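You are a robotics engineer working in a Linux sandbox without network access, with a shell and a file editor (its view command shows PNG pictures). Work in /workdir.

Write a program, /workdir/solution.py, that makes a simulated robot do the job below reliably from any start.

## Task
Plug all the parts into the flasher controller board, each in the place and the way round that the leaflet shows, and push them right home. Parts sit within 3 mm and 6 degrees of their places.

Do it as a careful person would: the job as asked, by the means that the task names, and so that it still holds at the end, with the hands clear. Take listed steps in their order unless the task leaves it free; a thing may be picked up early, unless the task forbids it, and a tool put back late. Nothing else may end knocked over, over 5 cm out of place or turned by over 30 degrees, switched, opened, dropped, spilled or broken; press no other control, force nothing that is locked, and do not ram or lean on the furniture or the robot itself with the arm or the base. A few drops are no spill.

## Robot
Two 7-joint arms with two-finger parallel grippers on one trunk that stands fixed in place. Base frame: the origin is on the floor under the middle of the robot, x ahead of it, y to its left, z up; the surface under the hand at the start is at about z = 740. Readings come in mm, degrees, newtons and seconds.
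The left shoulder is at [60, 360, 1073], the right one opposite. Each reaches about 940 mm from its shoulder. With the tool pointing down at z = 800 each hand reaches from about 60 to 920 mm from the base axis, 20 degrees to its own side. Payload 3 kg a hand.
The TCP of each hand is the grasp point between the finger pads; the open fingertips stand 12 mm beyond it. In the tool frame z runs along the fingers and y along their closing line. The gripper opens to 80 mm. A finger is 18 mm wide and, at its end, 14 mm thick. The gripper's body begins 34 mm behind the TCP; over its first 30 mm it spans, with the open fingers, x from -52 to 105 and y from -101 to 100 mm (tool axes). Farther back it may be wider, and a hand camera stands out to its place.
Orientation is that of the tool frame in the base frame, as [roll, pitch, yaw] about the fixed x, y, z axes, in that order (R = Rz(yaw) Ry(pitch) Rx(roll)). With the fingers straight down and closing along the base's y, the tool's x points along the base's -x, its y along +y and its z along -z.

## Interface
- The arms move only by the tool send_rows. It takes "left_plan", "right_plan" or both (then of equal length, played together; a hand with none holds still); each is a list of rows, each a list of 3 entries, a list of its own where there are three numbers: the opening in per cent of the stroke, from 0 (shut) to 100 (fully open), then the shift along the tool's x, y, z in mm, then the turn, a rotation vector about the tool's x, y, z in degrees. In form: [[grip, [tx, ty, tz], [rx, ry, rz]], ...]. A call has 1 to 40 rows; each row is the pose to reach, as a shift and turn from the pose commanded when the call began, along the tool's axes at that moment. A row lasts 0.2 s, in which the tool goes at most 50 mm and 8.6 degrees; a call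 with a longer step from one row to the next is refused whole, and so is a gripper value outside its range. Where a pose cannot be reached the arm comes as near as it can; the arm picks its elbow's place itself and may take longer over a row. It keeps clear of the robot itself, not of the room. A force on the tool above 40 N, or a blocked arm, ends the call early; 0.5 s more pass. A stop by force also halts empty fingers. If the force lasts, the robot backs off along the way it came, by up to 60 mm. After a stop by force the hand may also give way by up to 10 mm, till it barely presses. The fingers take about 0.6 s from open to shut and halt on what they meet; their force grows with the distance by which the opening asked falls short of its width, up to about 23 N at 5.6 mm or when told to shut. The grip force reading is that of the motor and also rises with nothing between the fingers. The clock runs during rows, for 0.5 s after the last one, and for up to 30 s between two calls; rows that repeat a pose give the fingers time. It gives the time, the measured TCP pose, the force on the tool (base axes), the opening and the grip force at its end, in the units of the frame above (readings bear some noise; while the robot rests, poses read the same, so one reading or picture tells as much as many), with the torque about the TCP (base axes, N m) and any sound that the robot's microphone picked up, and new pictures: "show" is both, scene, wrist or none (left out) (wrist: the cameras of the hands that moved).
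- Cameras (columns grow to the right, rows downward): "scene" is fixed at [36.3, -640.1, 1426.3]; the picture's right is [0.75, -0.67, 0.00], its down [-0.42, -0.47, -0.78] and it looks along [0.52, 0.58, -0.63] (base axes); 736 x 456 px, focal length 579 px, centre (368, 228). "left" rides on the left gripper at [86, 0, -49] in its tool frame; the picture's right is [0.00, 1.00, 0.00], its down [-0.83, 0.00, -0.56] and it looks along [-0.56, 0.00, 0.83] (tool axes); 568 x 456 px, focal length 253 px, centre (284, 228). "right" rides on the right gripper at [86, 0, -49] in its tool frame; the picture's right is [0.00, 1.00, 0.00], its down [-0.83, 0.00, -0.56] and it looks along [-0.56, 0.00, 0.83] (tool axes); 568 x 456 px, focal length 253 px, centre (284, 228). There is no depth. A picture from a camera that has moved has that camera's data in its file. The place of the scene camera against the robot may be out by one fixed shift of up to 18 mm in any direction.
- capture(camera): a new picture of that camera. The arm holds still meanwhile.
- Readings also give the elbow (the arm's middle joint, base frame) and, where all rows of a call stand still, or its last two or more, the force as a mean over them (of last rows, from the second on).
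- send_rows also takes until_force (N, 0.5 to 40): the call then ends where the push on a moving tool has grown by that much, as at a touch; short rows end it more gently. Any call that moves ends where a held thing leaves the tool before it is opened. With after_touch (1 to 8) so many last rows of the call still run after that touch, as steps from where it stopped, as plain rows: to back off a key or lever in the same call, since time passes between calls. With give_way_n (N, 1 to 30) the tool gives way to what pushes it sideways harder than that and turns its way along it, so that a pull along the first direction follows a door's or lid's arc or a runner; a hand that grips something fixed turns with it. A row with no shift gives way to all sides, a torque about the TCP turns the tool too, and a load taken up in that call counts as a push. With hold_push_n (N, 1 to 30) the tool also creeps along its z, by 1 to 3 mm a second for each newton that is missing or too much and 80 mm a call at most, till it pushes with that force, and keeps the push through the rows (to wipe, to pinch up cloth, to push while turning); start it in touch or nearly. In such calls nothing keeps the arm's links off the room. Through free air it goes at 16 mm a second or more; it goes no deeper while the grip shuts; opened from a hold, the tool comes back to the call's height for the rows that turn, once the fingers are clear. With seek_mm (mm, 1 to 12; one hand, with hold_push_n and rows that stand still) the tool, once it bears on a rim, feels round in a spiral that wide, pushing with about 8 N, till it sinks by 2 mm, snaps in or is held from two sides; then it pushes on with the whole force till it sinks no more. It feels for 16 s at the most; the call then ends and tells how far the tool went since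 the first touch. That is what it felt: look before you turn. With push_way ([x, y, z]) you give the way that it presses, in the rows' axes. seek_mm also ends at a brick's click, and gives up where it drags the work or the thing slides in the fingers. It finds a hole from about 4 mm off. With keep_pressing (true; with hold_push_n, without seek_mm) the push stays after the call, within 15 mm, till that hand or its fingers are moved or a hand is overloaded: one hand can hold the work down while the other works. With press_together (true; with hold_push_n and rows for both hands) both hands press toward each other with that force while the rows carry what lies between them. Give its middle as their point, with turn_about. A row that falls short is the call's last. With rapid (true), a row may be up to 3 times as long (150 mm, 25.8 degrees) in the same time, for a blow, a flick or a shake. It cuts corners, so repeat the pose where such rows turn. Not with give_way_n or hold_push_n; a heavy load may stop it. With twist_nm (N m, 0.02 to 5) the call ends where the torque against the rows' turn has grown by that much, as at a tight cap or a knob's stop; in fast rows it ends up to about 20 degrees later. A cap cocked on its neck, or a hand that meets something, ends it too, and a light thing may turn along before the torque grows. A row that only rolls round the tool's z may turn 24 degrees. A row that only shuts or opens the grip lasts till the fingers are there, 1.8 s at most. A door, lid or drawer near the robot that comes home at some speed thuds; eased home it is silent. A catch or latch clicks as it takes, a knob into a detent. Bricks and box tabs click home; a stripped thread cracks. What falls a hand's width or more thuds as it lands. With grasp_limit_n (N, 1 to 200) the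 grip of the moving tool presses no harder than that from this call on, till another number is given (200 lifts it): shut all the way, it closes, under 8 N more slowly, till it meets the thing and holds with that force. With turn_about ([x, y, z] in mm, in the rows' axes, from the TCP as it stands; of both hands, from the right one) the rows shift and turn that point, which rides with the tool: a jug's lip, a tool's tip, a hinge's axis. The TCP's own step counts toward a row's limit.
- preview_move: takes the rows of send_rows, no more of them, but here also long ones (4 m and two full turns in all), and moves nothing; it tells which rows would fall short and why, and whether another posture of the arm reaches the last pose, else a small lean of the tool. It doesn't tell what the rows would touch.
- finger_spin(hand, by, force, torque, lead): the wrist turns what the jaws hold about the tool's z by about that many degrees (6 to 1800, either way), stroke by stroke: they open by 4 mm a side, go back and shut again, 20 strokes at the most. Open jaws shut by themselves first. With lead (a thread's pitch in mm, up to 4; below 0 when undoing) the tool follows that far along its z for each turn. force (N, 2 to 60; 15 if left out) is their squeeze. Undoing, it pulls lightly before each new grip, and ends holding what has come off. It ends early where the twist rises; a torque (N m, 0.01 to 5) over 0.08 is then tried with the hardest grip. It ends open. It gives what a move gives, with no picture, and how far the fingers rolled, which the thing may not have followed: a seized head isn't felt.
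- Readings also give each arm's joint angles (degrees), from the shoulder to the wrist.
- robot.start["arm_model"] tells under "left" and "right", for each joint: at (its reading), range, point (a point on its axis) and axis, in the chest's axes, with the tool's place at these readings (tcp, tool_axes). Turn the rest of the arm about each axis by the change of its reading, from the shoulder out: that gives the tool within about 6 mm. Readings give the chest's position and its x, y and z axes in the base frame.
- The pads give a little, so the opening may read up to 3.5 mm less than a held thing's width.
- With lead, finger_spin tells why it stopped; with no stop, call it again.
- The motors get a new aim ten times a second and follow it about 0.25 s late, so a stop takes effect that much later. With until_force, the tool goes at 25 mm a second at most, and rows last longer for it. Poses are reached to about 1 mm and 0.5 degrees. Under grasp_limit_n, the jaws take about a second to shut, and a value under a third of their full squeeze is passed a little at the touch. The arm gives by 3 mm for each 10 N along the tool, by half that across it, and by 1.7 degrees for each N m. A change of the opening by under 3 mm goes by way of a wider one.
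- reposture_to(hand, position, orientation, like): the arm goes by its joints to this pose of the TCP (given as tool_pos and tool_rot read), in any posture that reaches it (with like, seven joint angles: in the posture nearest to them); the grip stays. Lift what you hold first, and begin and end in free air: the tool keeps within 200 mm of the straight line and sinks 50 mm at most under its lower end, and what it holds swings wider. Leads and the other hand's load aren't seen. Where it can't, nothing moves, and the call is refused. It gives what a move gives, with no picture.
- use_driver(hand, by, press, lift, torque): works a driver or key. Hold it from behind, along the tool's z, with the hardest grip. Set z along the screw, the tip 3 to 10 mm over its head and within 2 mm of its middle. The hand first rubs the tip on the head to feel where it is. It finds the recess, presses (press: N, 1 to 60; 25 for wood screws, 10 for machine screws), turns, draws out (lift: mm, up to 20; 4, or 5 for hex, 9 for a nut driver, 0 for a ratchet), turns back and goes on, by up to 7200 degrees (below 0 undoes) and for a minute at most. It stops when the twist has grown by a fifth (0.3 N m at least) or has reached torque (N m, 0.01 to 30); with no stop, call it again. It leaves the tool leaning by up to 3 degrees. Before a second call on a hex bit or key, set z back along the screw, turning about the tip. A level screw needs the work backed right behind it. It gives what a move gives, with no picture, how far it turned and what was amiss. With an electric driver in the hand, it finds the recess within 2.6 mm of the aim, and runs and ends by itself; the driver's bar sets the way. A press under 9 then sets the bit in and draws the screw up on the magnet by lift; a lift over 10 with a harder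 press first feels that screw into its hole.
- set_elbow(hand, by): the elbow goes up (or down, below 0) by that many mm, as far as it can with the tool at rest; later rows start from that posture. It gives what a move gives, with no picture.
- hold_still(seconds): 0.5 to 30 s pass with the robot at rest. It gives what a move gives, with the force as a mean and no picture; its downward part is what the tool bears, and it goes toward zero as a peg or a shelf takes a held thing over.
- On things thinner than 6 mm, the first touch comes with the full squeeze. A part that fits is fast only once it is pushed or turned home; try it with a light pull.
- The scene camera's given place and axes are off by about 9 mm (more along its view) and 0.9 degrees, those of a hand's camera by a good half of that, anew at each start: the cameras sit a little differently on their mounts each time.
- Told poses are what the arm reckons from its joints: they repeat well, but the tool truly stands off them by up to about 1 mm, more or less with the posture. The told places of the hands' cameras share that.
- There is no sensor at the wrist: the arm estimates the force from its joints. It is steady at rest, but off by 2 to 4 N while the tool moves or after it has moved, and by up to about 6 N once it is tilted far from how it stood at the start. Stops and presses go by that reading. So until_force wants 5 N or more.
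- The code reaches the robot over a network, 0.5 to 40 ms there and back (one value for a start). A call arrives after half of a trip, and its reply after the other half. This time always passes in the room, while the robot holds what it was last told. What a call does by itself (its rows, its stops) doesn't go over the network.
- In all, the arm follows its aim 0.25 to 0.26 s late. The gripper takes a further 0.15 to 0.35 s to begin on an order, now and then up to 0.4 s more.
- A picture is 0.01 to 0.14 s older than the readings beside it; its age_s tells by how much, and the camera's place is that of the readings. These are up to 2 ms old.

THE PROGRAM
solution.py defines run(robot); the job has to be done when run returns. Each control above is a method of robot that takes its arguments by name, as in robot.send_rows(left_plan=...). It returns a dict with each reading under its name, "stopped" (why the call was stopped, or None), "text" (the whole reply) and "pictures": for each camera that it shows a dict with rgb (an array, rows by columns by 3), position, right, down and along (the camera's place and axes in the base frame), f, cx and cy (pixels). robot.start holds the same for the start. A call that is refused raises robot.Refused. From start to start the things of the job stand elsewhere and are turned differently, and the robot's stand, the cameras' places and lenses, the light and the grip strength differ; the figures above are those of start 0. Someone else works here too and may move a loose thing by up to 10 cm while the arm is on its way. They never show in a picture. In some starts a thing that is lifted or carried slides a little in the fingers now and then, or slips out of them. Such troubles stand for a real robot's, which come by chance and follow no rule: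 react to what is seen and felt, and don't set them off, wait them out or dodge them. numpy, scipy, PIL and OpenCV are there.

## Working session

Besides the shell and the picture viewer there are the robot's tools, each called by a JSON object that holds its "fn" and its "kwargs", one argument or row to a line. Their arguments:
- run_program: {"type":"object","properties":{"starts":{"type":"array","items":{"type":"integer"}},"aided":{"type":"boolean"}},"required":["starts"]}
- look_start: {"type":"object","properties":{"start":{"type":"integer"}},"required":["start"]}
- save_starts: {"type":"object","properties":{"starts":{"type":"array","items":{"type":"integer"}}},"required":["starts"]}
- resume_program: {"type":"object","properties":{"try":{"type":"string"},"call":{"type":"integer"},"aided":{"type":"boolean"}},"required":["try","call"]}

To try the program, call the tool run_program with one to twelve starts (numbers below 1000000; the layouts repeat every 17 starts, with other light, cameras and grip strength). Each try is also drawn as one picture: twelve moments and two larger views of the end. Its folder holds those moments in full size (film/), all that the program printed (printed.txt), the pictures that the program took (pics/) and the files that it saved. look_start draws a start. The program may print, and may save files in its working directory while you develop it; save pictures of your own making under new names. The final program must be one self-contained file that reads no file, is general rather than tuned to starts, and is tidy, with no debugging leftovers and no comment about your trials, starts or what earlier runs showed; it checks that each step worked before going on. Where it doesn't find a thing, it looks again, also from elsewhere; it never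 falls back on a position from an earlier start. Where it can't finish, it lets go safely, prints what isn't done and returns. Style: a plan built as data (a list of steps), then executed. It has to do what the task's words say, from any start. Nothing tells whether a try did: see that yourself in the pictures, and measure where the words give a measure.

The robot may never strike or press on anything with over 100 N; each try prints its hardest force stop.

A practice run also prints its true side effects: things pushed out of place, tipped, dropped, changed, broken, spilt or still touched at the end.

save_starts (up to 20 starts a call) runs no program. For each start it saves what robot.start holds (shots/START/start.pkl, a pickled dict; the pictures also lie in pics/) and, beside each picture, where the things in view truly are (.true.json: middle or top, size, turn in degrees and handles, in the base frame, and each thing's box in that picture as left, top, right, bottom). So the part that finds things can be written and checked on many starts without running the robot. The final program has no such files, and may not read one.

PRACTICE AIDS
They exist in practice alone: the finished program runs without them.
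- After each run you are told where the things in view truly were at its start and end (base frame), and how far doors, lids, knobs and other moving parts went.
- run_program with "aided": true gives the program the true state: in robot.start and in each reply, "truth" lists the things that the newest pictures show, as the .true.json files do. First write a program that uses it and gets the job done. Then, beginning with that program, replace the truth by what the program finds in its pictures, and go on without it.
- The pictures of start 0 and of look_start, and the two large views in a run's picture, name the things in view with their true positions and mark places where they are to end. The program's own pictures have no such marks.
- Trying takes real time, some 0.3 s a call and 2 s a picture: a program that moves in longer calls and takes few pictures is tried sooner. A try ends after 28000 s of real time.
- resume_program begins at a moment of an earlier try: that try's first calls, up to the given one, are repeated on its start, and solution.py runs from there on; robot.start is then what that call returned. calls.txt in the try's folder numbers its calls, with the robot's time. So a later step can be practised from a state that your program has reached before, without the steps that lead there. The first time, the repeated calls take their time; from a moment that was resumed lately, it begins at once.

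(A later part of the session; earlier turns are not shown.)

```bash
cd /workdir && cat src/g_arm.py
```

```text
# ----------------------------------------------------------------------------------------------
# The arms
# ----------------------------------------------------------------------------------------------

class Trouble(Exception):
    """A step didn't work as planned."""


FULL_OPENING = 80.0
FINGERTIP = 11.6
CAMERA_PLACE = (86, 0, -49)
PAD_OUTLINE = np.float32([(9, -6), (9, 7), (7.6, 10), (4.6, 11.6), (-4.6, 11.6), (-7.6, 10), (-9, 7), (-9, -6)])
HAND_BODY = (Boxes.spanning((-22, 22, -102, 102, -42, -34), (-32, 32, -102, 102, -126, -40),
                            (-52, -28, -16, 16, -86, -46), (-50, 50, -50, 50, -270, -126))
             + Boxes.spanning((-26, 0, -15, 15, -26, 0), (-90, -26, -9, 9, -22, 2)).at(shift(99, 0, -49) @ turn(Y, -34)))
TRUNK = Boxes.spanning((-200, 150, -220, 220, 0, 1500))
LINK_RADIUS = 70.0
PARKED_JOINTS = [-30, -26, 0, 148, 0, 58, -30]


@functools.lru_cache(maxsize=None)
def finger_boxes(opening):
    slices = ((9, 0, 14, -7, 7.5), (7.6, 0, 14, 7, 10), (4.8, 0, 14, 9, 11.6), (10.5, 2, 21, -14, -3), (10.5, 2, 28, -34, -14))
    return Boxes.spanning(*((-x, x, *sorted((side * (opening / 2 + inner), side * (opening / 2 + outer))), low, high)
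                            for x, inner, outer, low, high in slices for side in (-1, 1)))


def glide(start, end, swing=None, step=45.0, angle=8.0):
    """Poses from one to another, easing in and out; swing is the change of yaw, the short way if None."""
    swing = wrap(tool_yaw(end) - tool_yaw(start)) if swing is None else swing
    travel, rest = end[:3, 3] - start[:3, 3], rotation_vector(inverse(turn(Z, swing) @ start) @ end)
    count = math.ceil(max(np.linalg.norm(travel) / step, math.hypot(swing, np.linalg.norm(rest)) / angle) - 0.001)
    speeds = np.r_[0.5, np.ones(count - 1), 0.5] if count else []
    return [pose(rotation_by(Z * swing * share) @ start[:3, :3] @ rotation_by(rest * share), start[:3, 3] + travel * share)
            for share in np.cumsum(speeds) / count]


def raised(tool, height):
    return shift(0, 0, height) @ tool


class Linkage:
    """An arm's joints, to tell ahead how it will follow a path."""

    def __init__(self, model, chest):
        self.rest, self.limits = np.array(model["at"]), np.array(model["range"])
        self.points, self.axes = apply(chest, model["point"]), unit(np.array(model["axis"]) @ chest[:3, :3].T)
        self.tool = chest @ pose(Rotation.from_matrix(np.transpose(model["tool_axes"])).as_matrix(), model["tcp"])

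    def posed(self, joints):
        """The tool's pose, and a point on each joint's axis with that axis."""
        rotation, offset, points, axes = np.eye(3), np.zeros(3), np.empty((7, 3)), np.empty((7, 3))
        for k, (point, axis, angle) in enumerate(zip(self.points, self.axes, joints - self.rest)):
            points[k], axes[k] = rotation @ point + offset, rotation @ axis
            rotation = rotation @ rotation_by(axis * angle)
            offset = points[k] - rotation @ point
        return pose(rotation, offset) @ self.tool, points, axes

    def links(self, joints):
        """The middles of balls that cover the forearm and the wrist."""
        points = self.posed(joints)[1]
        return np.linspace(points[3], points[4], 5)[2:]

    def follow(self, joints, path):
        """The joint angles along a path, or None where it is out of reach or would whip a joint round."""
        postures = []
        for target in path:
            before = joints
            for _ in range(3):
                tool, points, axes = self.posed(joints)
                miss = np.r_[(target[:3, 3] - tool[:3, 3]) / 1000, cv2.Rodrigues(target[:3, :3] @ tool[:3, :3].T)[0].ravel()]
                slopes = np.c_[np.cross(axes, tool[:3, 3] - points) / 1000, axes]
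                joints = joints + np.degrees(slopes @ np.linalg.solve(slopes.T @ slopes + 1e-6 * np.eye(6), miss))
            spare = np.minimum(joints - self.limits[:, 0], self.limits[:, 1] - joints)
            if np.abs(miss).max() > 0.002 or np.abs(joints - before).max() > 24 or spare.min() < 4 or joints[3] < 26:
                return None
            postures.append(joints)
        return postures


@dataclass(eq=False)
class Camera:
    """A hand's camera: its told and its true pose on the tool, and its colour cast."""
    told: np.ndarray
    mount: np.ndarray
    tint: np.ndarray = 1.0
    pad_point: np.ndarray = None


def told_pose(shot):
    axes = np.transpose([shot["right"], shot["down"], shot["along"]])
    return pose(Rotation.from_matrix(axes).as_matrix(), shot["position"])


class Arm:
    """One arm. reading is the robot's latest reply, which both arms share."""

    def __init__(self, robot, name, reading):
        self.robot, self.name, self.reading = robot, name, reading
        self.side = 1 if name == "left" else -1
        chest = pose(np.transpose(reading["chest axes"]), reading["chest position"])
        self.linkage = Linkage(robot.start["arm_model"][name], chest)
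        self.camera = Camera(*[inverse(self.tool) @ told_pose(robot.start["pictures"][name])] * 2)
        self.opening, self.sounds = FULL_OPENING, ""
        self.parking = tool_pose((400, 560 * self.side, 1050))
        self.keep_out = Boxes.spanning((150, 520, *about(-560 * self.side, 260), 1020, 1700))

    @property
    def tool(self):
        rotation = Rotation.from_euler("xyz", self.reading[f"{self.name}_tool_rot"], degrees=True)
        return pose(rotation.as_matrix(), self.reading[f"{self.name}_tool_pos"])

    @property
    def joints(self):
        return np.array(self.reading[f"{self.name}_joint angles"])

    @property
    def width(self):
        return self.reading[f"{self.name}_width"]

    def reaches(self, tool):
        """Whether the wrist would be within the arm's length; a first test only."""
        return np.linalg.norm(apply(tool, (0, 0, -207)) - self.linkage.points[0]) < 790

    def call(self, control, **arguments):
        """One call of the robot's. Gives why it stopped, or None."""
        try:
            reply = control(**arguments)
        except self.robot.Refused as refusal:
            raise Trouble(f"a move was refused: {refusal}") from refusal
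        self.reading.update(reply)
        self.sounds += str(reply.get("heard", ""))
        return reply["stopped"]

    def send(self, poses, **options):
        """Takes the tool through poses in one call."""
        steps, grip = [step_between(self.tool, where).tolist() for where in poses], 100 * self.opening / FULL_OPENING
        return self.call(self.robot.send_rows, **{f"{self.name}_plan": [[grip, step[:3], step[3:]] for step in steps]}, **options)

    def reposture(self):
        """Goes to the parking pose by the joints, which undoes the drift that they gather from move to move."""
        orientation = Rotation.from_matrix(self.parking[:3, :3]).as_euler("xyz", degrees=True)
        if self.call(self.robot.reposture_to, hand=self.name, position=self.parking[:3, 3].tolist(),
                     orientation=orientation.tolist(), like=PARKED_JOINTS):
            raise Trouble(f"the {self.name} arm was held up")

    def move(self, path):
        """Goes along a path in free air."""
        while path:
            turned = np.array([np.linalg.norm(step_between(self.tool, where)[3:]) for where in path[:40]])
            count = len(turned) if turned.max() < 165 else int(np.argmax(turned >= 165))
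            stopped = self.send(path[:count])
            if stopped or distance(self.tool, path[count - 1]) > 6:
                raise Trouble(f"the {self.name} arm was held up: {stopped or 'out of reach'}")
            path = path[count:]

    def move_to(self, target):
        """Goes straight to a pose close by."""
        self.move(glide(self.tool, target, step=20, angle=5))

    def feel(self, target, force, slowly=4.0):
        """Goes up or down to a pose, the last stretch slowly. Tells whether it met that force on the way."""
        before = raised(target, np.clip(self.tool[2, 3] - target[2, 3], -slowly, slowly))
        path = glide(self.tool, before, step=5, angle=2) + glide(before, target, step=1.2)
        return self.send(path[:40] or [target], until_force=force) is not None

    def seek(self, force, radius):
        """Feels round for the hole under what it holds, and pushes down into it."""
        self.send([self.tool] * 2, hold_push_n=force, seek_mm=radius, push_way=(-self.tool[2, :3]).tolist())

    def grip(self, opening):
        self.opening = float(np.clip(opening, 0, FULL_OPENING))
        self.send([self.tool] * 2)

    def picture(self):
        shot = self.robot.capture(camera=self.name)["pictures"][self.name]
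        return Picture(shot, self.camera, told_pose(shot) @ inverse(self.camera.told), self.width)
```

```bash
cd /workdir && cat src/h_plan.py
```

```text
# ----------------------------------------------------------------------------------------------
# Planning how a part is taken and put
# ----------------------------------------------------------------------------------------------

HOVER = 50.0
RELEASE = 6.0
PLAIN_TILTS = (-30, -15, 0, 15, 30)
SKEWS = tuple(skew for skew in range(-80, 91, 10) if skew)
TIPPING_TILTS = (-44, -40, -36, -33, -30, -27, 38, 42, 45, 48, 50, 52, 55, 58)


@dataclass(eq=False)
class Scene:
    """What is known to be on the bench.

    placed: the kind of part in each socket that is done. free: the cells where a part may be set down.
    """
    board: Thing
    placed: dict
    fittings: list = field(default_factory=list)
    loose: list = field(default_factory=list)
    clutter: Boxes = field(default_factory=Boxes)
    free: np.ndarray = None

    def __post_init__(self):
        self.level = self.board.pose[2, 3] - BOARD_HEIGHT
        self.bench = Thing(BENCH, shift(0, 0, self.level))

    def board_shows_in(self, picture):
        corners = apply(self.board.pose, list(itertools.product((-80, 80), (-40, 40), [0])))
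        return picture.inside(picture.project(corners)).all()

    def home(self, socket):
        return self.board.pose @ shift(SOCKETS[socket][0])

    def things(self, *left_out):
        placed = [Part(kind.model, self.home(socket), kind=kind) for socket, kind in self.placed.items()]
        return [thing for thing in (self.bench, self.board, *self.fittings, *placed, *self.loose) if thing not in left_out]

    def obstacles(self, *left_out):
        """The boxes of everything but the bench itself."""
        return sum((thing.boxes for thing in self.things(self.bench, *left_out)), self.clutter + TRUNK)

    def spots(self, near, obstacles):
        """Roomy places on the bare bench, well apart, the nearest to a point first."""
        inland = cv2.distanceTransform(np.pad(np.uint8(self.free), 1), cv2.DIST_L2, 3)[1:-1, 1:-1] * CELL
        places = CELLS[::2, ::2][inland[::2, ::2] > 60]
        places = np.c_[places, np.full(len(places), self.level)]
        room = obstacles.distances(places + 10 * Z).min(1)
        chosen = []
        for number in np.argsort(np.linalg.norm(places - near, axis=1) - 5 * np.minimum(room, 70)):
            if room[number] > 38 and all(np.linalg.norm(places[number] - other) > 70 for other in chosen):
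                chosen.append(places[number])
        return chosen


@dataclass(eq=False)
class Grasp:
    """A way to take a part. pick: the tool's pose. held: the part's pose in the tool's axes once it is pinched."""
    hold: Hold
    pick: np.ndarray
    held: np.ndarray
    width: float
    worth: float
    opening: float = 0.0


@dataclass(eq=False)
class Move:
    """A part's way to a goal pose: into its socket, or to a spot from which that is easier."""
    arm: Arm
    grasp: Grasp
    goal: np.ndarray
    plugs_in: bool


def pinched(held, hold):
    """A part's pose in the tool's axes, squared up and centred as the closing fingers leave it."""
    frame = held @ hold.frame
    axis = frame[:3, 1] * np.sign(frame[1, 1])
    squaring = turn(unit(np.cross(axis, Y)), angle_between(axis, Y))
    return shift(frame[:3, 3] * (1, 0, 1)) @ squaring @ shift(-frame[:3, 3]) @ held


def grasps_of(part, tilts, skews=(0,)):
    """All ways to pinch a part where it lies, with the fingers closing level."""
    corners = apply(part.pose, part.model.corners)
    for hold, half_turn, skew in itertools.product(part.kind.holds, (0, 180), skews):
        frame = part.pose @ hold.frame
        if abs(frame[2, 1]) > 0.3:
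            continue
        yaw = bearing(frame[:3, 1]) - 90 + half_turn + skew
        level = inverse(shift(frame[:3, 3]) @ turn(Z, yaw))
        box = apply(level @ frame, list(itertools.product(*zip(-hold.size / 2, hold.size / 2))))
        face, foot = cv2.convexHull(np.float32(box[:, ::2])), corners[:, 2].min() - frame[2, 3]
        across = apply(level, corners)[:, 1] if skew else box[:, 1]
        width, aside = np.ptp(across), (across.min() + across.max()) / 2
        depths = np.arange(max(foot + 0.6, box[:, 2].min() - 2), box[:, 2].max() - 2, 2.0)[::-1][:8]
        for tilt in tilts:
            pad = apply(tool_pose((0, 0, 0), 0, tilt), np.insert(PAD_OUTLINE, 1, 0, axis=1))[:, ::2]
            lean = math.sin(math.radians(tilt))
            for depth, along in itertools.product(depths, np.arange(-3, 13.1, 2) * np.sign(lean) if tilt else (0,)):
                offset = np.array([along, depth - pad[:, 1].min()])
                area, patch = cv2.intersectConvexConvex(np.float32(pad + offset), face)
                if area > 0.25 * min(cv2.contourArea(face), 180):
                    pick = inverse(level) @ tool_pose((offset[0], aside, offset[1]), 0, tilt)
                    held = inverse(pick) @ part.pose
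                    middle = apply(inverse(level @ part.pose), np.insert(patch.mean(axis=(0, 1)), 1, 0))
                    worth = 2 * math.log(min(area, 170)) - 0.15 * math.hypot(*middle[:2]) - 2 * abs(math.sin(math.radians(2 * skew)))
                    yield Grasp(hold, pick, held if skew else pinched(held, hold), width, worth)


def comfort(tool, fingers, obstacles, level):
    """How roomy and easy a pose of the hand is; minus infinity where it would touch something."""
    tilt, body, fingers = tool_tilt(tool), HAND_BODY.at(tool), fingers.at(tool)
    over_bench, tips_over_bench = body.lowest - level, fingers.lowest - level
    if over_bench < 2.5 or tips_over_bench < -0.6:
        return -np.inf
    finger_gap = fingers.gap(obstacles, 5)
    body_gap = min(body.gap(obstacles, 14), over_bench) if finger_gap > 0.9 else 0
    if body_gap < 2.5:
        return -np.inf
    return math.log(finger_gap) + math.log(body_gap) + 0.1 * min(tips_over_bench, 4) - abs(tilt) / 50


def awkwardness(arm, tool):
    """What counts against an arm for a pose: reaching across, and turning its wrist far."""
    yaw = wrap(tool_yaw(tool) + 65 * arm.side) - 65 * arm.side
    return max(60 - arm.side * tool[1, 3], 0) / 200 + (abs(yaw + 20 * arm.side) / 150) ** 2


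def route(arm, joints, start, goal, carried, obstacles):
    """A path that goes up, across and down with the hand and what it carries, and the joints at its end."""
    short, boxes = wrap(tool_yaw(goal) - tool_yaw(start)), HAND_BODY + carried
    obstacles += arm.keep_out
    margin = min(15, *(max(boxes.at(where).gap(obstacles), 3) + 4 for where in (start, goal)))
    swings, failures = [short] + [short - math.copysign(360, short)] * (abs(short) > 30), 0
    for level in min(start[2, 3], goal[2, 3]) + np.array([0, 25, 55, 100, 160, 230]):
        above, over = (raised(where, max(level - where[2, 3], 0)) for where in (start, goal))
        for swing, upright in itertools.product(swings, (False, True)):
            halfway = tool_pose((above + over)[:3, 3] / 2, tool_yaw(start) + swing / 2)
            legs = [(above, halfway, swing / 2), (halfway, over, swing / 2)] if upright else [(above, over, swing)]
            across = [where for leg in legs for where in glide(*leg)]
            if failures > 7 or any(boxes.at(where).gap(obstacles) < margin for where in across):
                continue
            path = [where for leg in (glide(start, above), across, glide(over, goal)) for where in leg + leg[-1:]]
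            postures = arm.linkage.follow(joints, path or [goal])
            if postures and obstacles.distances([arm.linkage.links(each) for each in postures[::2]]).min() > LINK_RADIUS:
                return path, postures[-1]
            failures += 1
    return None


def hover_over(tool):
    return raised(tool, HOVER)


def visit(arm, joints, start, tool, carried, obstacles):
    """The joints after going to hover over a pose, down to it and up again; None if that can't be done."""
    found = route(arm, joints, start, hover_over(tool), carried, obstacles)
    postures = found and arm.linkage.follow(found[1], glide(hover_over(tool), tool) + glide(tool, hover_over(tool)))
    return postures[-1] if postures else None


class Planner:
    """Finds the next move for one part."""

    def __init__(self, scene, arms, part, socket, tried):
        self.scene, self.arms, self.part, self.tried = scene, arms, part, tried
        self.obstacles, self.level = scene.obstacles(part), scene.level
        self.homes = [scene.home(socket) @ turn(Z, yaw) for yaw in part.kind.turns]
        self.visited = {}

    def near(self, where):
        return self.obstacles.within(where[:3, 3], 330)

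    def picks(self, grasps):
        """The grasps for which there is room, with the opening to come with; the best of each direction."""
        best, around = {}, self.near(self.part.pose)
        for grasp in sorted(grasps, key=lambda grasp: -grasp.worth):
            key = round(tool_yaw(grasp.pick)), round(tool_tilt(grasp.pick))
            record = best[key].worth if key in best else -np.inf
            if grasp.worth + 6 <= record:
                continue
            rating, margin = max((comfort(grasp.pick, finger_boxes(round(grasp.width + 2 * margin)), around, self.level)
                                  + math.log(margin), margin) for margin in (2, 4.5))
            rating -= 2 * sum(np.abs(step_between(grasp.pick, pick)).max() < 10 for pick in self.tried
                              if distance(grasp.pick, pick) < 10)
            if grasp.worth + rating > record:
                best[key] = replace(grasp, worth=grasp.worth + rating, opening=grasp.width + 2 * margin)
        return list(best.values())

    def put_comfort(self, grasp, goal, around):
        put = goal @ inverse(grasp.held)
        fingers = finger_boxes(round(grasp.width)) + finger_boxes(round(grasp.width + RELEASE))
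        return comfort(put, fingers, around, self.level) if -48 < tool_tilt(put) < 66 and abs(put[2, 1]) < 0.1 else -np.inf

    def first_leg(self, move):
        """The arm's joints after it has taken the part, or None if it can't get there."""
        arm, grasp = move.arm, move.grasp
        key = arm.name, grasp.pick.tobytes()
        if key not in self.visited:
            fingers = finger_boxes(round(grasp.opening))
            self.visited[key] = visit(arm, arm.joints, arm.tool, grasp.pick, fingers, self.obstacles)
        return self.visited[key]

    def works(self, move):
        """Whether the arm can get to the part and on to the goal."""
        joints, grasp = self.first_leg(move), move.grasp
        carried = finger_boxes(round(grasp.width)) + self.part.model.boxes.at(grasp.held)
        return joints is not None and visit(move.arm, joints, hover_over(grasp.pick), move.goal @ inverse(grasp.held),
                                            carried, self.obstacles) is not None

    def ranked(self, options, plugs_in):
        """Moves for pairs of grasp and goal with their ratings, the best first."""
        rated_moves = [(rating - awkwardness(arm, grasp.pick) - awkwardness(arm, goal @ inverse(grasp.held)),
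                        Move(arm, grasp, goal, plugs_in))
                       for rating, grasp, goal in options if rating > -np.inf for arm in self.arms
                       if arm.reaches(grasp.pick) and arm.reaches(goal @ inverse(grasp.held))]
        return [move for _, move in sorted(rated_moves, key=lambda pair: -pair[0])]

    def direct(self):
        """The best move that takes the part straight into its socket, or None."""
        around = self.near(self.homes[0])
        for tilts in ((0,), (-30, -15, 15, 30)) if self.part.upright else (TIPPING_TILTS,):
            options = []
            for home in self.homes[:2] if len(self.homes) < 3 else self.homes[::3]:
                grasps = [replace(grasp, worth=grasp.worth + self.put_comfort(grasp, home, around))
                          for grasp in grasps_of(self.part, tilts)]
                options += [(grasp.worth, grasp, home) for grasp in self.picks(grasps)]
            move = next(filter(self.works, self.ranked(options, True)[:12]), None)
            if move:
                return move
        return None

    def to_spots(self, rest, tilts, skews=(0,)):
        """Moves that work and that set the part down in the open, resting like that; the best first."""
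        flat, options, tried = shift(0, 0, self.level) @ rest, [], []
        grasps = [replace(grasp, worth=grasp.worth + self.put_comfort(grasp, flat, Boxes()))
                  for grasp in grasps_of(self.part, tilts, skews)]
        grasps = sorted(self.picks(grasps), key=lambda grasp: -grasp.worth)[:8]
        spots = self.scene.spots((self.part.centre + 2 * self.homes[0][:3, 3]) / 3, self.obstacles) if grasps else []
        for number, spot in enumerate(spots[:6]):
            around = self.near(shift(spot))
            for goal in (shift(spot) @ turn(Z, yaw) @ rest for yaw in range(0, 360, 45)):
                options += [(grasp.worth + self.put_comfort(grasp, goal, around) - 0.2 * number, grasp, goal)
                            for grasp in grasps]
        for move in self.ranked(options, False):
            like_it = sum(1 + (move.goal is other.goal) for other in tried if np.allclose(move.goal[:3, :3], other.goal[:3, :3]))
            if like_it < 1 + len(tried) // 6 and len(tried) < 24 and self.first_leg(move) is not None:
                tried.append(move)
                if self.works(move):
                    yield move

    def standing_up(self):
        stands = self.part.kind.stands and not self.part.upright
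        return self.to_spots(self.part.kind.rests[0], TIPPING_TILTS) if stands else iter(())

    def shifting(self):
        """Moves that leave the part resting as it does; or, from an awkward rest, on a broad side."""
        rests, up = self.part.kind.rests, self.part.pose[2, :3]
        as_it_lies = max(rests, key=lambda rest: rest[2, :3] @ up)
        sides = [rest for rest in rests if abs(rest[2, 2]) < 0.5]
        if up[2] < -0.5 or (up[2] > 0.5 and not self.part.kind.stands):
            return itertools.chain.from_iterable(self.to_spots(rest, TIPPING_TILTS) for rest in sides)
        return itertools.chain(self.to_spots(as_it_lies, PLAIN_TILTS), self.to_spots(as_it_lies, PLAIN_TILTS, SKEWS))

    def then(self, move):
        """The planner for the part as a move would leave it."""
        later = copy.copy(self)
        later.part = self.part.at(move.goal)
        return later

    def promising(self):
        """Moves that plug the part in or make that possible, the shortest way first; then any others."""
        yield from (move for move in self.standing_up() if self.then(move).direct())
        if self.part.kind is not BUZZER or self.part.blades_seen:
            yield from filter(None, [self.direct()])
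        shifts = []
        for move in itertools.islice(self.shifting(), 12):
            shifts.append(move)
            if self.then(move).direct() or any(self.then(move).standing_up()):
                yield move
        yield from itertools.chain(self.standing_up(), shifts)

    def next_move(self):
        return next(self.promising(), None)
```

```bash
cd /workdir && cat src/i_look.py
```

```text
# ----------------------------------------------------------------------------------------------
# Looking over the bench
# ----------------------------------------------------------------------------------------------

# A camera's places about a point on the bench, for the left arm: ahead, to the left, height, yaw and tilt.
TOUR = ((-110, 290, 280, 0, 34), (0, 290, 270, 0, 12), (0, 140, 270, 0, 12), (-110, 130, 280, 0, 34),
        (-110, -10, 240, 0, 25), (-60, 110, 200, -60, 10))
CLOSE_VIEWS = ((-30, 0, 200, 0, 25), (-95, 25, 155, -15, 0), (-15, 80, 165, -80, 8))
# The hand's poses for seeing under a buzzer, the best first: tilt, height, and how far back it stays.
PEEKS = ((-30, 28, 0), (-30, 28, 40), (-20, 20, 40), (-10, 15, 80), (-30, 42, 20))
PEEK_OPENING = 50
WORK_AREA = (420, 270)
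SURE = 0.5


class BoardMoved(Trouble):
    """The board isn't where it was found."""


def camera_at(position, yaw, tilt):
    """The tool's pose that puts its camera at a place."""
    return shift(position - apply(tool_pose((0, 0, 0), yaw, tilt), CAMERA_PLACE)) @ tool_pose((0, 0, 0), yaw, tilt)


def loosened(part, sigmas):
    """The thing as a guess, with deviations along the base's axes about its middle."""
    if getattr(part, "kind", None) in (KNOB, BUZZER) and part.upright:
        sigmas = (*sigmas[:5], 0.01)
    return replace(part, doubt=doubt_of(part.pose, sigmas, shift(part.centre)))


class Workplace:
    """The two arms, of which one works while the other is parked, and what they have seen.

    leads: places where a part that is missing is likeliest to be.
    """

    def __init__(self, robot, needed):
        reading = dict(robot.start)
        self.arms = [Arm(robot, name, reading) for name in ("left", "right")]
        self.needed, self.scene, self.leads = needed, None, []

    def way_to(self, arm, goal, carried=Boxes(), left_out=None):
        fingers = finger_boxes(round(max(arm.opening, arm.width)))
        return route(arm, arm.joints, arm.tool, goal, carried + fingers, self.scene.obstacles(left_out))

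    def go(self, arm, goal, carried=Boxes(), left_out=None):
        """Takes a hand to a pose through free air."""
        found = self.way_to(arm, goal, carried, left_out)
        if not found:
            raise Trouble(f"the {arm.name} arm has no way there")
        arm.move(found[0])

    def park(self, *arms):
        """Takes hands out of the way; where the joints have no path there, by way of a place high up."""
        for arm in arms:
            if distance(arm.tool, arm.parking) > 20:
                high = [pose(arm.tool[:3, :3], (x, y, 1030)) for x in (450, 540, 360)
                        for y in (300 * arm.side, arm.tool[1, 3])]
                self.go(arm, next((goal for goal in (arm.parking, *high) if self.way_to(arm, goal)), arm.parking))
                arm.reposture()

    def switch_to(self, arm):
        self.park(self.arms[self.arms[0] is arm])

    def pictures_from(self, arm, tools):
        """Pictures from those of the poses that the hand can get to."""
        self.switch_to(arm)
        for tool in tools:
            if self.way_to(arm, tool):
                self.go(arm, tool)
                yield arm.picture()

    def views_about(self, arm, point, views):
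        arm.opening, foot = FULL_OPENING, np.r_[point[:2], self.scene.level]
        return list(self.pictures_from(arm, [camera_at(foot + (ahead, aside * arm.side, height), yaw * arm.side, tilt)
                                             for ahead, aside, height, yaw, tilt in views]))

    def side_views(self, arm, point):
        """Pictures of a point under the hand, from either side of where its camera is now."""
        return self.pictures_from(arm, [shift(point + 15 * Z) @ turn(Z, yaw) @ shift(-point) @ arm.tool for yaw in (40, -40)])

    def best_visit(self, rated_tools, opening):
        """The best arm and pose among rated poses, with room and reach taken into account; or None."""
        obstacles, fingers = self.scene.obstacles(), finger_boxes(opening)
        roomy = [(rating + comfort(tool, fingers, obstacles, self.scene.level), tool) for rating, tool in rated_tools]
        options = sorted(((rating - awkwardness(arm, tool), arm, tool) for rating, tool in roomy for arm in self.arms
                          if rating > -np.inf and arm.reaches(tool)), key=lambda option: -option[0])
        return next(((arm, tool) for _, arm, tool in options[:40]
                     if visit(arm, arm.joints, arm.tool, tool, fingers, obstacles) is not None), None)

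    def first_look(self):
        """Finds the board from high up, and gives the pictures."""
        for ahead, aside, height, tilt in ((520, 260, 1200, 25), (400, 200, 1150, 10), (560, 200, 1150, 34)):
            pictures = []
            for arm in self.arms:
                arm.opening = FULL_OPENING
                arm.move(glide(arm.tool, camera_at((ahead, aside * arm.side, height), 0, tilt)))
                pictures.append(arm.picture())
            board = next(filter(None, map(find_board, pictures)), None)
            if board:
                self.scene = Scene(board, self.scene.placed if self.scene else {})
                for picture in pictures:
                    picture.camera.tint = tint_of(picture, board)
                    picture.develop()
                self.scene.fittings = find_fittings(pictures, board, self.scene.bench)
                return pictures
        raise Trouble("the board is nowhere to be seen")

    def survey(self):
        """Calibrates the cameras and finds what is on the bench."""
        pictures = self.first_look()
        for arm in self.arms:
            pictures += self.views_about(arm, self.scene.board.pose[:3, 3], TOUR)
        yaws = bearing(self.scene.board.pose[:3, 0]) + np.arange(-4, 5, 2)
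        sightings = [(picture, inverse(picture.pose) @ board.pose, board.doubt) for picture in pictures
                     if self.scene.board_shows_in(picture) for board in [find_board(picture, yaws)] if board]
        if len(sightings) < 3:
            raise Trouble("the board shows in too few pictures")
        calibrate(sightings)
        for arm in self.arms:
            centre_on_pads(arm.camera, pictures)
        self.scene = Scene(Thing(BOARD, calibrate(sightings)), self.scene.placed)
        self.take_stock(pictures)
        self.search()

    def take_stock(self, pictures):
        scene = self.scene
        scene.fittings = find_fittings(pictures, scene.board, scene.bench)
        self.leads = self.look_for_missing(pictures)
        solid = [thing for thing in scene.things(scene.bench) if thing.model is not TAPE]
        scene.clutter, scene.free = map_clutter(pictures, scene.bench, solid)

    def in_work_area(self, place):
        return np.all(np.abs(apply(inverse(self.scene.board.pose), place)[:2]) < WORK_AREA)

    def note(self, part, instead_of=None):
        """Enters a part in the scene."""
        scene = self.scene
        scene.loose = [other for other in scene.loose if other is not instead_of] + [part]
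        scene.clutter = scene.clutter.only(scene.clutter.distances(part.centre)[0] > part.model.radius + CELL)
        return part

    def forget(self, part):
        self.scene.loose = [other for other in self.scene.loose if other is not part]

    def missing(self):
        """The kinds of which fewer parts are known than needed."""
        known = [*self.scene.placed.values(), *(part.kind for part in self.scene.loose)]
        return [kind for kind in KINDS if known.count(kind) < self.needed.count(kind)]

    def look_for_missing(self, pictures):
        """Enters the missing parts that the pictures show, and gives the places where they leave doubt."""
        found = find_parts(self.missing(), pictures, self.scene.things(), self.in_work_area)
        for part in found:
            if part.merit > SURE and part.kind in self.missing():
                self.note(part)
        return [part.centre for part in found if part.merit <= SURE]

    def search(self):
        """Looks for the missing parts from close by: at the leads, on the holders, then all over."""
        places = [*self.leads, *(thing.centre for thing in self.scene.fittings if thing.model is HOLDER)]
        grid = apply(self.scene.board.pose, list(itertools.product((-330, -110, 110, 330), (-170, 0, 160), [0])))
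        self.leads = []
        for place in places + sorted(grid, key=lambda place: np.linalg.norm(place - [*places, grid[0]][0])):
            if self.missing():
                self.look_for_missing(self.views_about(self.arms[int(place[1] < 0)], place, CLOSE_VIEWS))

    def look_at(self, arm, part):
        """Checks that a part under a hand lies where it should, and gives it as seen from there."""
        pictures, others = [], self.scene.things(part)
        for picture in itertools.chain([arm.picture()], self.side_views(arm, part.centre)):
            pictures.append(picture)
            seen = fitted(loosened(part, (2.5, 2.5, 0.5, 1, 1, 4)), pictures, others)
            if not 0.3 < seen.merit < 0.62:
                break
        if seen.merit < SURE - 0.05:
            self.forget(part)
            self.leads.append(part.centre)
            raise Trouble("it isn't where it was")
        if len(pictures) > 1:
            self.go(arm, pictures[0].tool)
        seen.blades_seen &= np.linalg.norm(seen.centre - part.centre) < 3.5
        return self.note(seen, instead_of=part)

    def registered(self, picture, others):
        """The picture with its hand's pose corrected by where it shows the board."""
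        board, around = self.scene.board, [*self.scene.things(self.scene.board), *others]
        found = fit(loosened(board, (2, 2, 2, 0.3, 0.3, 0.5)), [picture], around, (7, 4, 2, 1.5))
        if edge_support(found, [picture], around) < 0.2:
            raise BoardMoved("the board isn't where it was")
        return picture.taken_from(board.pose @ inverse(found.pose) @ picture.tool)

    def peeks(self, buzzer, taken, yaw):
        """Rated poses with a clear sight of a buzzer's blades, new in direction and best at a slant to that yaw."""
        others, foot = self.scene.things(buzzer), np.r_[buzzer.centre[:2], buzzer.boxes.lowest]
        for (rank, (tilt, height, back)), way in itertools.product(enumerate(PEEKS), range(0, 360, 15)):
            tool = shift(foot + height * Z) @ turn(Z, way) @ tool_pose((-back, 0, 0), 0, tilt)
            sight = foot + 2 * Z - apply(tool, CAMERA_PLACE)
            clear = cast(others, apply(tool, CAMERA_PLACE), unit(sight)[None])[0][0] > np.linalg.norm(sight)
            if clear and all(abs(wrap(way - tool_yaw(other))) > 20 for other in taken):
                slant = abs(abs(wrap(2 * (way - yaw))) / 2 - 30) if taken else 0
                yield -0.7 * rank - slant / 20 - (abs(wrap(way - tool_yaw(taken[-1]))) / 150 if taken else 0), tool

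    def find_blades(self, buzzer):
        """Looks under a standing buzzer from several sides, and gives it with its yaw if that shows."""
        evidence, taken, margin = np.zeros(len(BLADE_YAWS)), [], 0.0
        while len(taken) < 5 and (len(taken) < 2 or margin < 0.3):
            found = self.best_visit(self.peeks(buzzer, taken, BLADE_YAWS[evidence.argmax()]), PEEK_OPENING)
            if not found:
                break
            arm, tool = found
            self.switch_to(arm)
            arm.opening = PEEK_OPENING
            self.go(arm, hover_over(tool))
            before, buzzer = buzzer, self.look_at(arm, buzzer)
            if np.linalg.norm(buzzer.centre - before.centre) > 3.5:
                raise Trouble("it has been moved")
            if arm.feel(tool, 8, slowly=0):
                raise Trouble("the hand met something")
            picture, others = arm.picture(), self.scene.things(buzzer)
            arm.move_to(hover_over(tool))
            evidence += blade_evidence(fit(loosened(buzzer, (1.5, 1.5, 0.5, 0.5, 0.5, 0)), [picture], others), picture, others)
            taken.append(tool)
            margin = evidence.max() - evidence[np.abs(wrap(2 * (BLADE_YAWS - BLADE_YAWS[evidence.argmax()]))) > 18].max()
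        where = shift(buzzer.pose[:3, 3]) @ turn(Z, BLADE_YAWS[evidence.argmax()])
        return self.note(replace(buzzer, pose=where, blades_seen=margin > 0.08), instead_of=buzzer)
```

```bash
cd /workdir && cat src/j_job.py; cat dev/rec.py
```

```text
# ----------------------------------------------------------------------------------------------
# The job
# ----------------------------------------------------------------------------------------------

@dataclass(frozen=True)
class Step:
    kind: Kind
    socket: str


PLAN = [
    Step(ORANGE_PLUG, "12 V IN"), Step(GREEN_PLUG, "LAMP 1"), Step(GREEN_PLUG, "LAMP 2"), Step(GREEN_PLUG, "LAMP 3"),
    Step(CARD, "TIMER"), Step(RELAY, "RELAY 1"), Step(RELAY, "RELAY 2"), Step(RELAY, "RELAY 3"),
    Step(KNOB, "RATE"), Step(BUZZER, "BUZZER"),
    Step(BLUE_FUSE, "FUSE 3"), Step(YELLOW_FUSE, "FUSE 2"), Step(RED_FUSE, "FUSE 1"),
]

TOUCH, PUSH = 6.0, 22.0
# The tries at a socket: whether to aim by the picture taken above it, and which way to try the part turned.
AIMS = ((False, 0), (True, 0), (False, 1), (False, -1))


@dataclass(eq=False)
class Load:
    """A part in a hand. Its pose is in the tool's axes; origin is where it was taken from."""
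    arm: Arm
    part: Part
    width: float
    origin: np.ndarray

    @property
    def in_room(self):
        return self.part.at(self.arm.tool @ self.part.pose)

    @property
    def slipped_out(self):
        return self.arm.width < min(self.width - 2.5, 1.0)

    def tool_for(self, goal):
        return goal @ inverse(self.part.pose)


class Job(Workplace):
    """tried: the tool's poses at the grasps so far, so that one that came to nothing isn't tried again."""

    def __init__(self, robot, plan):
        super().__init__(robot, [step.kind for step in plan])
        self.load, self.tried = None, []

    def choose(self, step):
        """A part for a step and its next move, or None."""
        home = self.scene.home(step.socket)
        for part in sorted((part for part in self.scene.loose if part.kind is step.kind),
                           key=lambda part: distance(part.pose, home)):
            if part.kind is BUZZER and part.upright and not part.blades_seen:
                part = self.find_blades(part)
            self.park(*self.arms)
            move = Planner(self.scene, self.arms, part, step.socket, self.tried).next_move()
            if move:
                return part, move
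        return None

    def take(self, part, move):
        arm, grasp = move.arm, move.grasp
        arm.opening = grasp.opening
        self.go(arm, hover_over(grasp.pick), left_out=part)
        seen = self.look_at(arm, part)
        change = step_between(part.pose, seen.pose)
        if np.linalg.norm(change[3:]) > 20 or seen.blades_seen != part.blades_seen:
            raise Trouble("it doesn't lie as it did")
        swing = rotation_vector(seen.pose @ inverse(part.pose))[2]
        pick = shift(*seen.centre[:2], 0) @ turn(Z, swing) @ shift(*-part.centre[:2], 0) @ grasp.pick
        self.tried.append(grasp.pick)
        arm.move_to(raised(pick, HOVER - 15))
        to_the_bench = finger_boxes(0).at(pick).lowest < self.scene.level + 1
        if arm.feel(raised(pick, -2 * to_the_bench), TOUCH, slowly=8):
            if not to_the_bench or arm.tool[2, 3] > pick[2, 3] + 2:
                raise Trouble("the fingers met something")
            arm.move([raised(arm.tool, 0.4)])
        held = pinched(inverse(arm.tool) @ seen.pose, grasp.hold)
        arm.grip(0)
        if not grasp.width - 3.5 < arm.width < grasp.width + 2.5:
            raise Trouble(f"the fingers shut to {arm.width:.1f} mm")
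        self.forget(seen)
        self.load = Load(arm, seen.at(held), arm.width, seen.pose)
        arm.move_to(hover_over(arm.tool))

    def carry_to(self, goal):
        """Brings the load over a goal, finds how it sits in the fingers, and gives the picture."""
        load, arm = self.load, self.load.arm
        self.go(arm, hover_over(load.tool_for(goal)), load.part.boxes)
        if load.slipped_out:
            raise Trouble("it slipped out of the fingers")
        picture, part, others = arm.picture(), load.in_room, self.scene.things()
        firm, slid = (fit(replace(part, doubt=doubt_of(part.pose, sigmas, arm.tool)), [picture], others, reaches)
                      for sigmas, reaches in (((0.5, 0.3, 0.5, 0.7, 1.5, 0.7), (4, 2, 1.5)),
                                              ((3, 0.4, 3, 1, 8, 1), (12, 8, 5, 3, 2, 1.5))))
        supports = [edge_support(thing, [picture], others) for thing in (firm, slid)]
        load.part = load.part.at(inverse(picture.tool) @ (slid if supports[1] > supports[0] + 0.08 else firm).pose)
        return picture

    def let_go(self, arm):
        self.load = None
        arm.grip(arm.width + RELEASE)
        arm.move_to(hover_over(arm.tool))

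    def set_down(self, goal):
        load, arm = self.load, self.load.arm
        self.carry_to(goal)
        put = load.tool_for(goal)
        arm.move_to(raised(put, HOVER - 15))
        if arm.feel(raised(put, -2.5), TOUCH - 1, slowly=8):
            arm.move([raised(arm.tool, 0.3)])
        aside = load.in_room.centre - apply(goal, load.part.model.centre)
        part = self.note(replace(load.part, pose=shift(*aside[:2], 0) @ goal, blades_seen=False))
        self.let_go(arm)
        self.look_at(arm, part)

    def push_in(self, goal):
        """Feels the load into its socket and pushes it home. Tells whether it snapped in."""
        load, arm = self.load, self.load.arm
        put = load.tool_for(goal)
        arm.move_to(raised(put, HOVER - 15))
        arm.move_to(raised(put, load.part.kind.depth + 6))
        arm.sounds = ""
        arm.feel(raised(put, -2), TOUCH + 2, slowly=25)
        arm.seek(PUSH, 3)
        return "snap" in arm.sounds

    def plug_in(self, step, goal):
        load, arm = self.load, self.load.arm
        for by_picture, way in AIMS:
            picture = self.carry_to(goal)
            correction = picture.tool @ inverse(self.registered(picture, [load.in_room]).tool)
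            aim = goal @ turn(Z, way * (11 if step.kind is BUZZER else 3))
            if self.push_in(correction @ aim if by_picture else aim):
                self.let_go(arm)
                return self.check_seat(arm, step, goal)
            arm.move_to(raised(arm.tool, 25))
        raise Trouble("it doesn't go in")

    def seat_of(self, arm, kind, goal):
        """A part as the hand above its socket sees it there, and whether it is right home."""
        home, pictures, others = Part(kind.model, goal, kind=kind, lead=1.0), [], self.scene.things()
        for picture in itertools.chain([arm.picture()], self.side_views(arm, home.centre)):
            pictures.append(self.registered(picture, [home]))
            snug = fitted(loosened(home, (0.4, 0.4, 0.4, 0.7, 0.7, 0.7)), pictures, others)
            loose = max((fitted(loosened(home.at(raised(goal, height)), (1.5, 1.5, 2.5, 4, 4, 4)), pictures, others)
                         for height in (0, 4, 8)), key=lambda part: part.merit)
            for part in (loose, snug):
                miss = step_between(goal, part.pose)
                if (np.linalg.norm(miss[:3]) < 1.8 and np.linalg.norm(miss[3:]) < 5
                        and part.merit > max(loose.merit - 0.06, SURE - 0.05)):
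                    return part, True
        return loose, False

    def press_on(self, part):
        """Presses on the top of a part with the shut fingers, and gives the arm that did."""
        top = np.r_[part.centre[:2], apply(part.pose, part.model.corners)[:, 2].max()]
        found = self.best_visit([(0, tool_pose(top + FINGERTIP * Z, yaw)) for yaw in range(0, 360, 30)], 0)
        if not found:
            raise Trouble("there is no room to press on it")
        arm, tool = found
        self.switch_to(arm)
        arm.grip(0)
        self.go(arm, hover_over(tool))
        arm.feel(raised(tool, -part.kind.depth - 8), PUSH, slowly=20)
        arm.move_to(hover_over(tool))
        return arm

    def check_seat(self, arm, step, goal):
        """Enters a part as plugged in, if it is right home or can be pressed home."""
        part, at_home = self.seat_of(arm, step.kind, goal)
        miss = step_between(goal, part.pose)
        if not at_home and part.merit > SURE and math.hypot(*miss[:2]) < 2 and np.linalg.norm(miss[3:]) < 20:
            part, at_home = self.seat_of(self.press_on(part), step.kind, goal)
        if not at_home:
            self.leads.append(part.centre)
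            if part.merit > SURE:
                self.note(part)
            raise Trouble("it doesn't sit right")
        self.scene.placed[step.socket] = step.kind

    def free_hands(self):
        """Puts a load back where it came from or, failing that, down where it is, and lifts the hands clear."""
        if self.load:
            load, arm = self.load, self.load.arm
            self.leads.append(load.in_room.centre)
            with contextlib.suppress(Trouble):
                arm.grip(0)
                if not load.slipped_out:
                    self.set_down(load.origin)
            if self.load and not load.slipped_out:
                self.leads.append(load.in_room.centre)
                arm.feel(raised(arm.tool, self.scene.level - load.in_room.boxes.lowest - 2), TOUCH)
            self.load = None
        for arm in self.arms:
            if arm.opening == 0:
                arm.grip(arm.width + RELEASE)
            if arm.tool[2, 3] < self.scene.level + 80:
                arm.move_to(hover_over(arm.tool))

    def recover(self, trouble):
        """After a trouble: frees the hands, and finds again what has gone missing."""
        with contextlib.suppress(Trouble):
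            self.free_hands()
            if isinstance(trouble, BoardMoved):
                self.park(*self.arms)
                self.survey()
            elif self.leads:
                self.search()

    def carry_out(self, step):
        """Works on a step until it is done, or until there is nothing more to try."""
        for _ in range(8):
            try:
                part, move = self.choose(step) or (None, None)
                if not move:
                    return
                self.take(part, move)
                if move.plugs_in:
                    return self.plug_in(step, move.goal)
                self.set_down(move.goal)
            except Trouble as trouble:
                print(f"{step.kind.name} for {step.socket}: {trouble}")
                self.recover(trouble)

    def undone(self, plan):
        return [step for step in plan if not self.scene or step.socket not in self.scene.placed]


def run(robot):
    job = Job(robot, PLAN)
    for _ in range(3):
        try:
            job.survey()
            for step in job.undone(PLAN):
                job.carry_out(step)
            job.park(*job.arms)
        except Trouble as trouble:
            print(trouble)
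        if not job.undone(PLAN):
            print("All the parts are plugged in.")
            return
    print("Not done:", "; ".join(f"{step.kind.name} into {step.socket}" for step in job.undone(PLAN)))


# ---- DEV ONLY: recording ----
import pickle, traceback, time as _time
class _Rec:
    def __init__(s, r):
        s.r, s.start, s.Refused, s.log, s.n = r, r.start, r.Refused, [], 0
        s.log.append(('start', {}, s.strip(r.start)))
    def strip(s, reply):
        out = dict(reply)
        out['pictures'] = {c: {k: v for k, v in p.items() if k != 'rgb'} for c, p in (reply.get('pictures') or {}).items()}
        return out
    def __getattr__(s, name):
        def call(**kw):
            s.n += 1
            try: reply = getattr(s.r, name)(**kw)
            except s.Refused as e:
                s.log.append((name, kw, str(e))); raise
            s.log.append((name, kw, s.strip(reply)))
            return reply
        return call
_REC = None
_EVENTS = []
def _ev(tag, **data):
    _EVENTS.append((_REC.n if _REC else 0, tag, data))
def _wrap(cls, name, after=None):
    f = getattr(cls, name)
    def g(self, *a, **k):
        n0 = _REC.n
        r = f(self, *a, **k)
        if after: after(self, r, n0, *a, **k)
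        return r
    setattr(cls, name, g)
def _p(*a): print(f'[{_REC.n}]', *a, flush=True)
def _desc(m):
    put = m.goal @ inverse(m.grasp.held)
    return f"{m.arm.name[0]}{'>' if m.plugs_in else '~'}({tool_yaw(m.grasp.pick):.0f},{tool_tilt(m.grasp.pick):.0f}|{tool_yaw(put):.0f},{tool_tilt(put):.0f} w{m.grasp.width:.0f}+{m.grasp.opening-m.grasp.width:.0f})"
_wrap(Job, 'choose', lambda s, r, n, step: _p(step.socket, 'NONE') if r is None else (_ev('choose', socket=step.socket, pose=r[0].pose, goal=r[1].goal), _p(step.socket, r[0].centre.round(), f'up {r[0].pose[2,2]:.1f}', _desc(r[1]))))
_wrap(Job, 'take_stock', lambda s, r, n, *a: _p('stock', len(s.scene.loose), ' '.join(f'{p.merit:.2f}' for p in s.scene.loose), [k.name for k in s.missing()]))
_wrap(Job, 'look_for_missing', lambda s, r, n, pics: _p('  looked', len(pics), 'missing', [k.name for k in s.missing()], 'last', s.scene.loose and (s.scene.loose[-1].kind.name, s.scene.loose[-1].centre.round(), round(s.scene.loose[-1].merit, 2))))
_wrap(Job, 'look_at', lambda s, r, n, arm, part: _p(f'  look {(r.centre-part.centre).round(1)} merit {r.merit:.2f} lead {r.lead:.1f} calls {_REC.n-n}'))
_wrap(Job, 'find_blades', lambda s, r, n, b: (_ev('blades', pose=r.pose), _p(f'  blades {bearing(r.pose[:3,0]):.0f} {r.blades_seen} calls {_REC.n-n}', [(t['yaw']) for t in s.arms[0].reading.get('truth') or [] if t['name'] == 'buzzer'])))
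_wrap(Job, 'seat_of', lambda s, r, n, arm, kind, goal: _p(f'  seat {r[1]} {step_between(goal, r[0].pose).round(1)} merit {r[0].merit:.2f} calls {_REC.n-n}'))
_wrap(Job, 'push_in', lambda s, r, n, goal: _p(f'  push {r} off {(s.load.arm.tool - s.load.tool_for(goal))[:3,3].round(1)} {s.load.arm.sounds}'))
_oc = Job.carry_to
def _carry(s, goal):
    before = s.load.part.pose; _ev('carry', held=before, kind=s.load.part.kind.name); r = _oc(s, goal); c = s.load.part.model.centre; _ev('carried', held=s.load.part.pose, before=before, kind=s.load.part.kind.name)
    _p(f'  held {(apply(s.load.part.pose, c) - apply(before, c)).round(1)} {rotation_vector(s.load.part.pose @ inverse(before)).round(1)} sup {edge_support(s.load.in_room, [r], s.scene.things()):.2f}')
    return r
Job.carry_to = _carry
_run = run
def run(robot):
    global _REC
    np.set_printoptions(suppress=True, precision=2, linewidth=170)
    _REC = _Rec(robot)
    try: _run(_REC)
    except Exception: traceback.print_exc()
    finally:
        if 'replay' not in type(robot).__dict__: pickle.dump((_REC.log, _EVENTS), open('rec.pkl', 'wb'))
```

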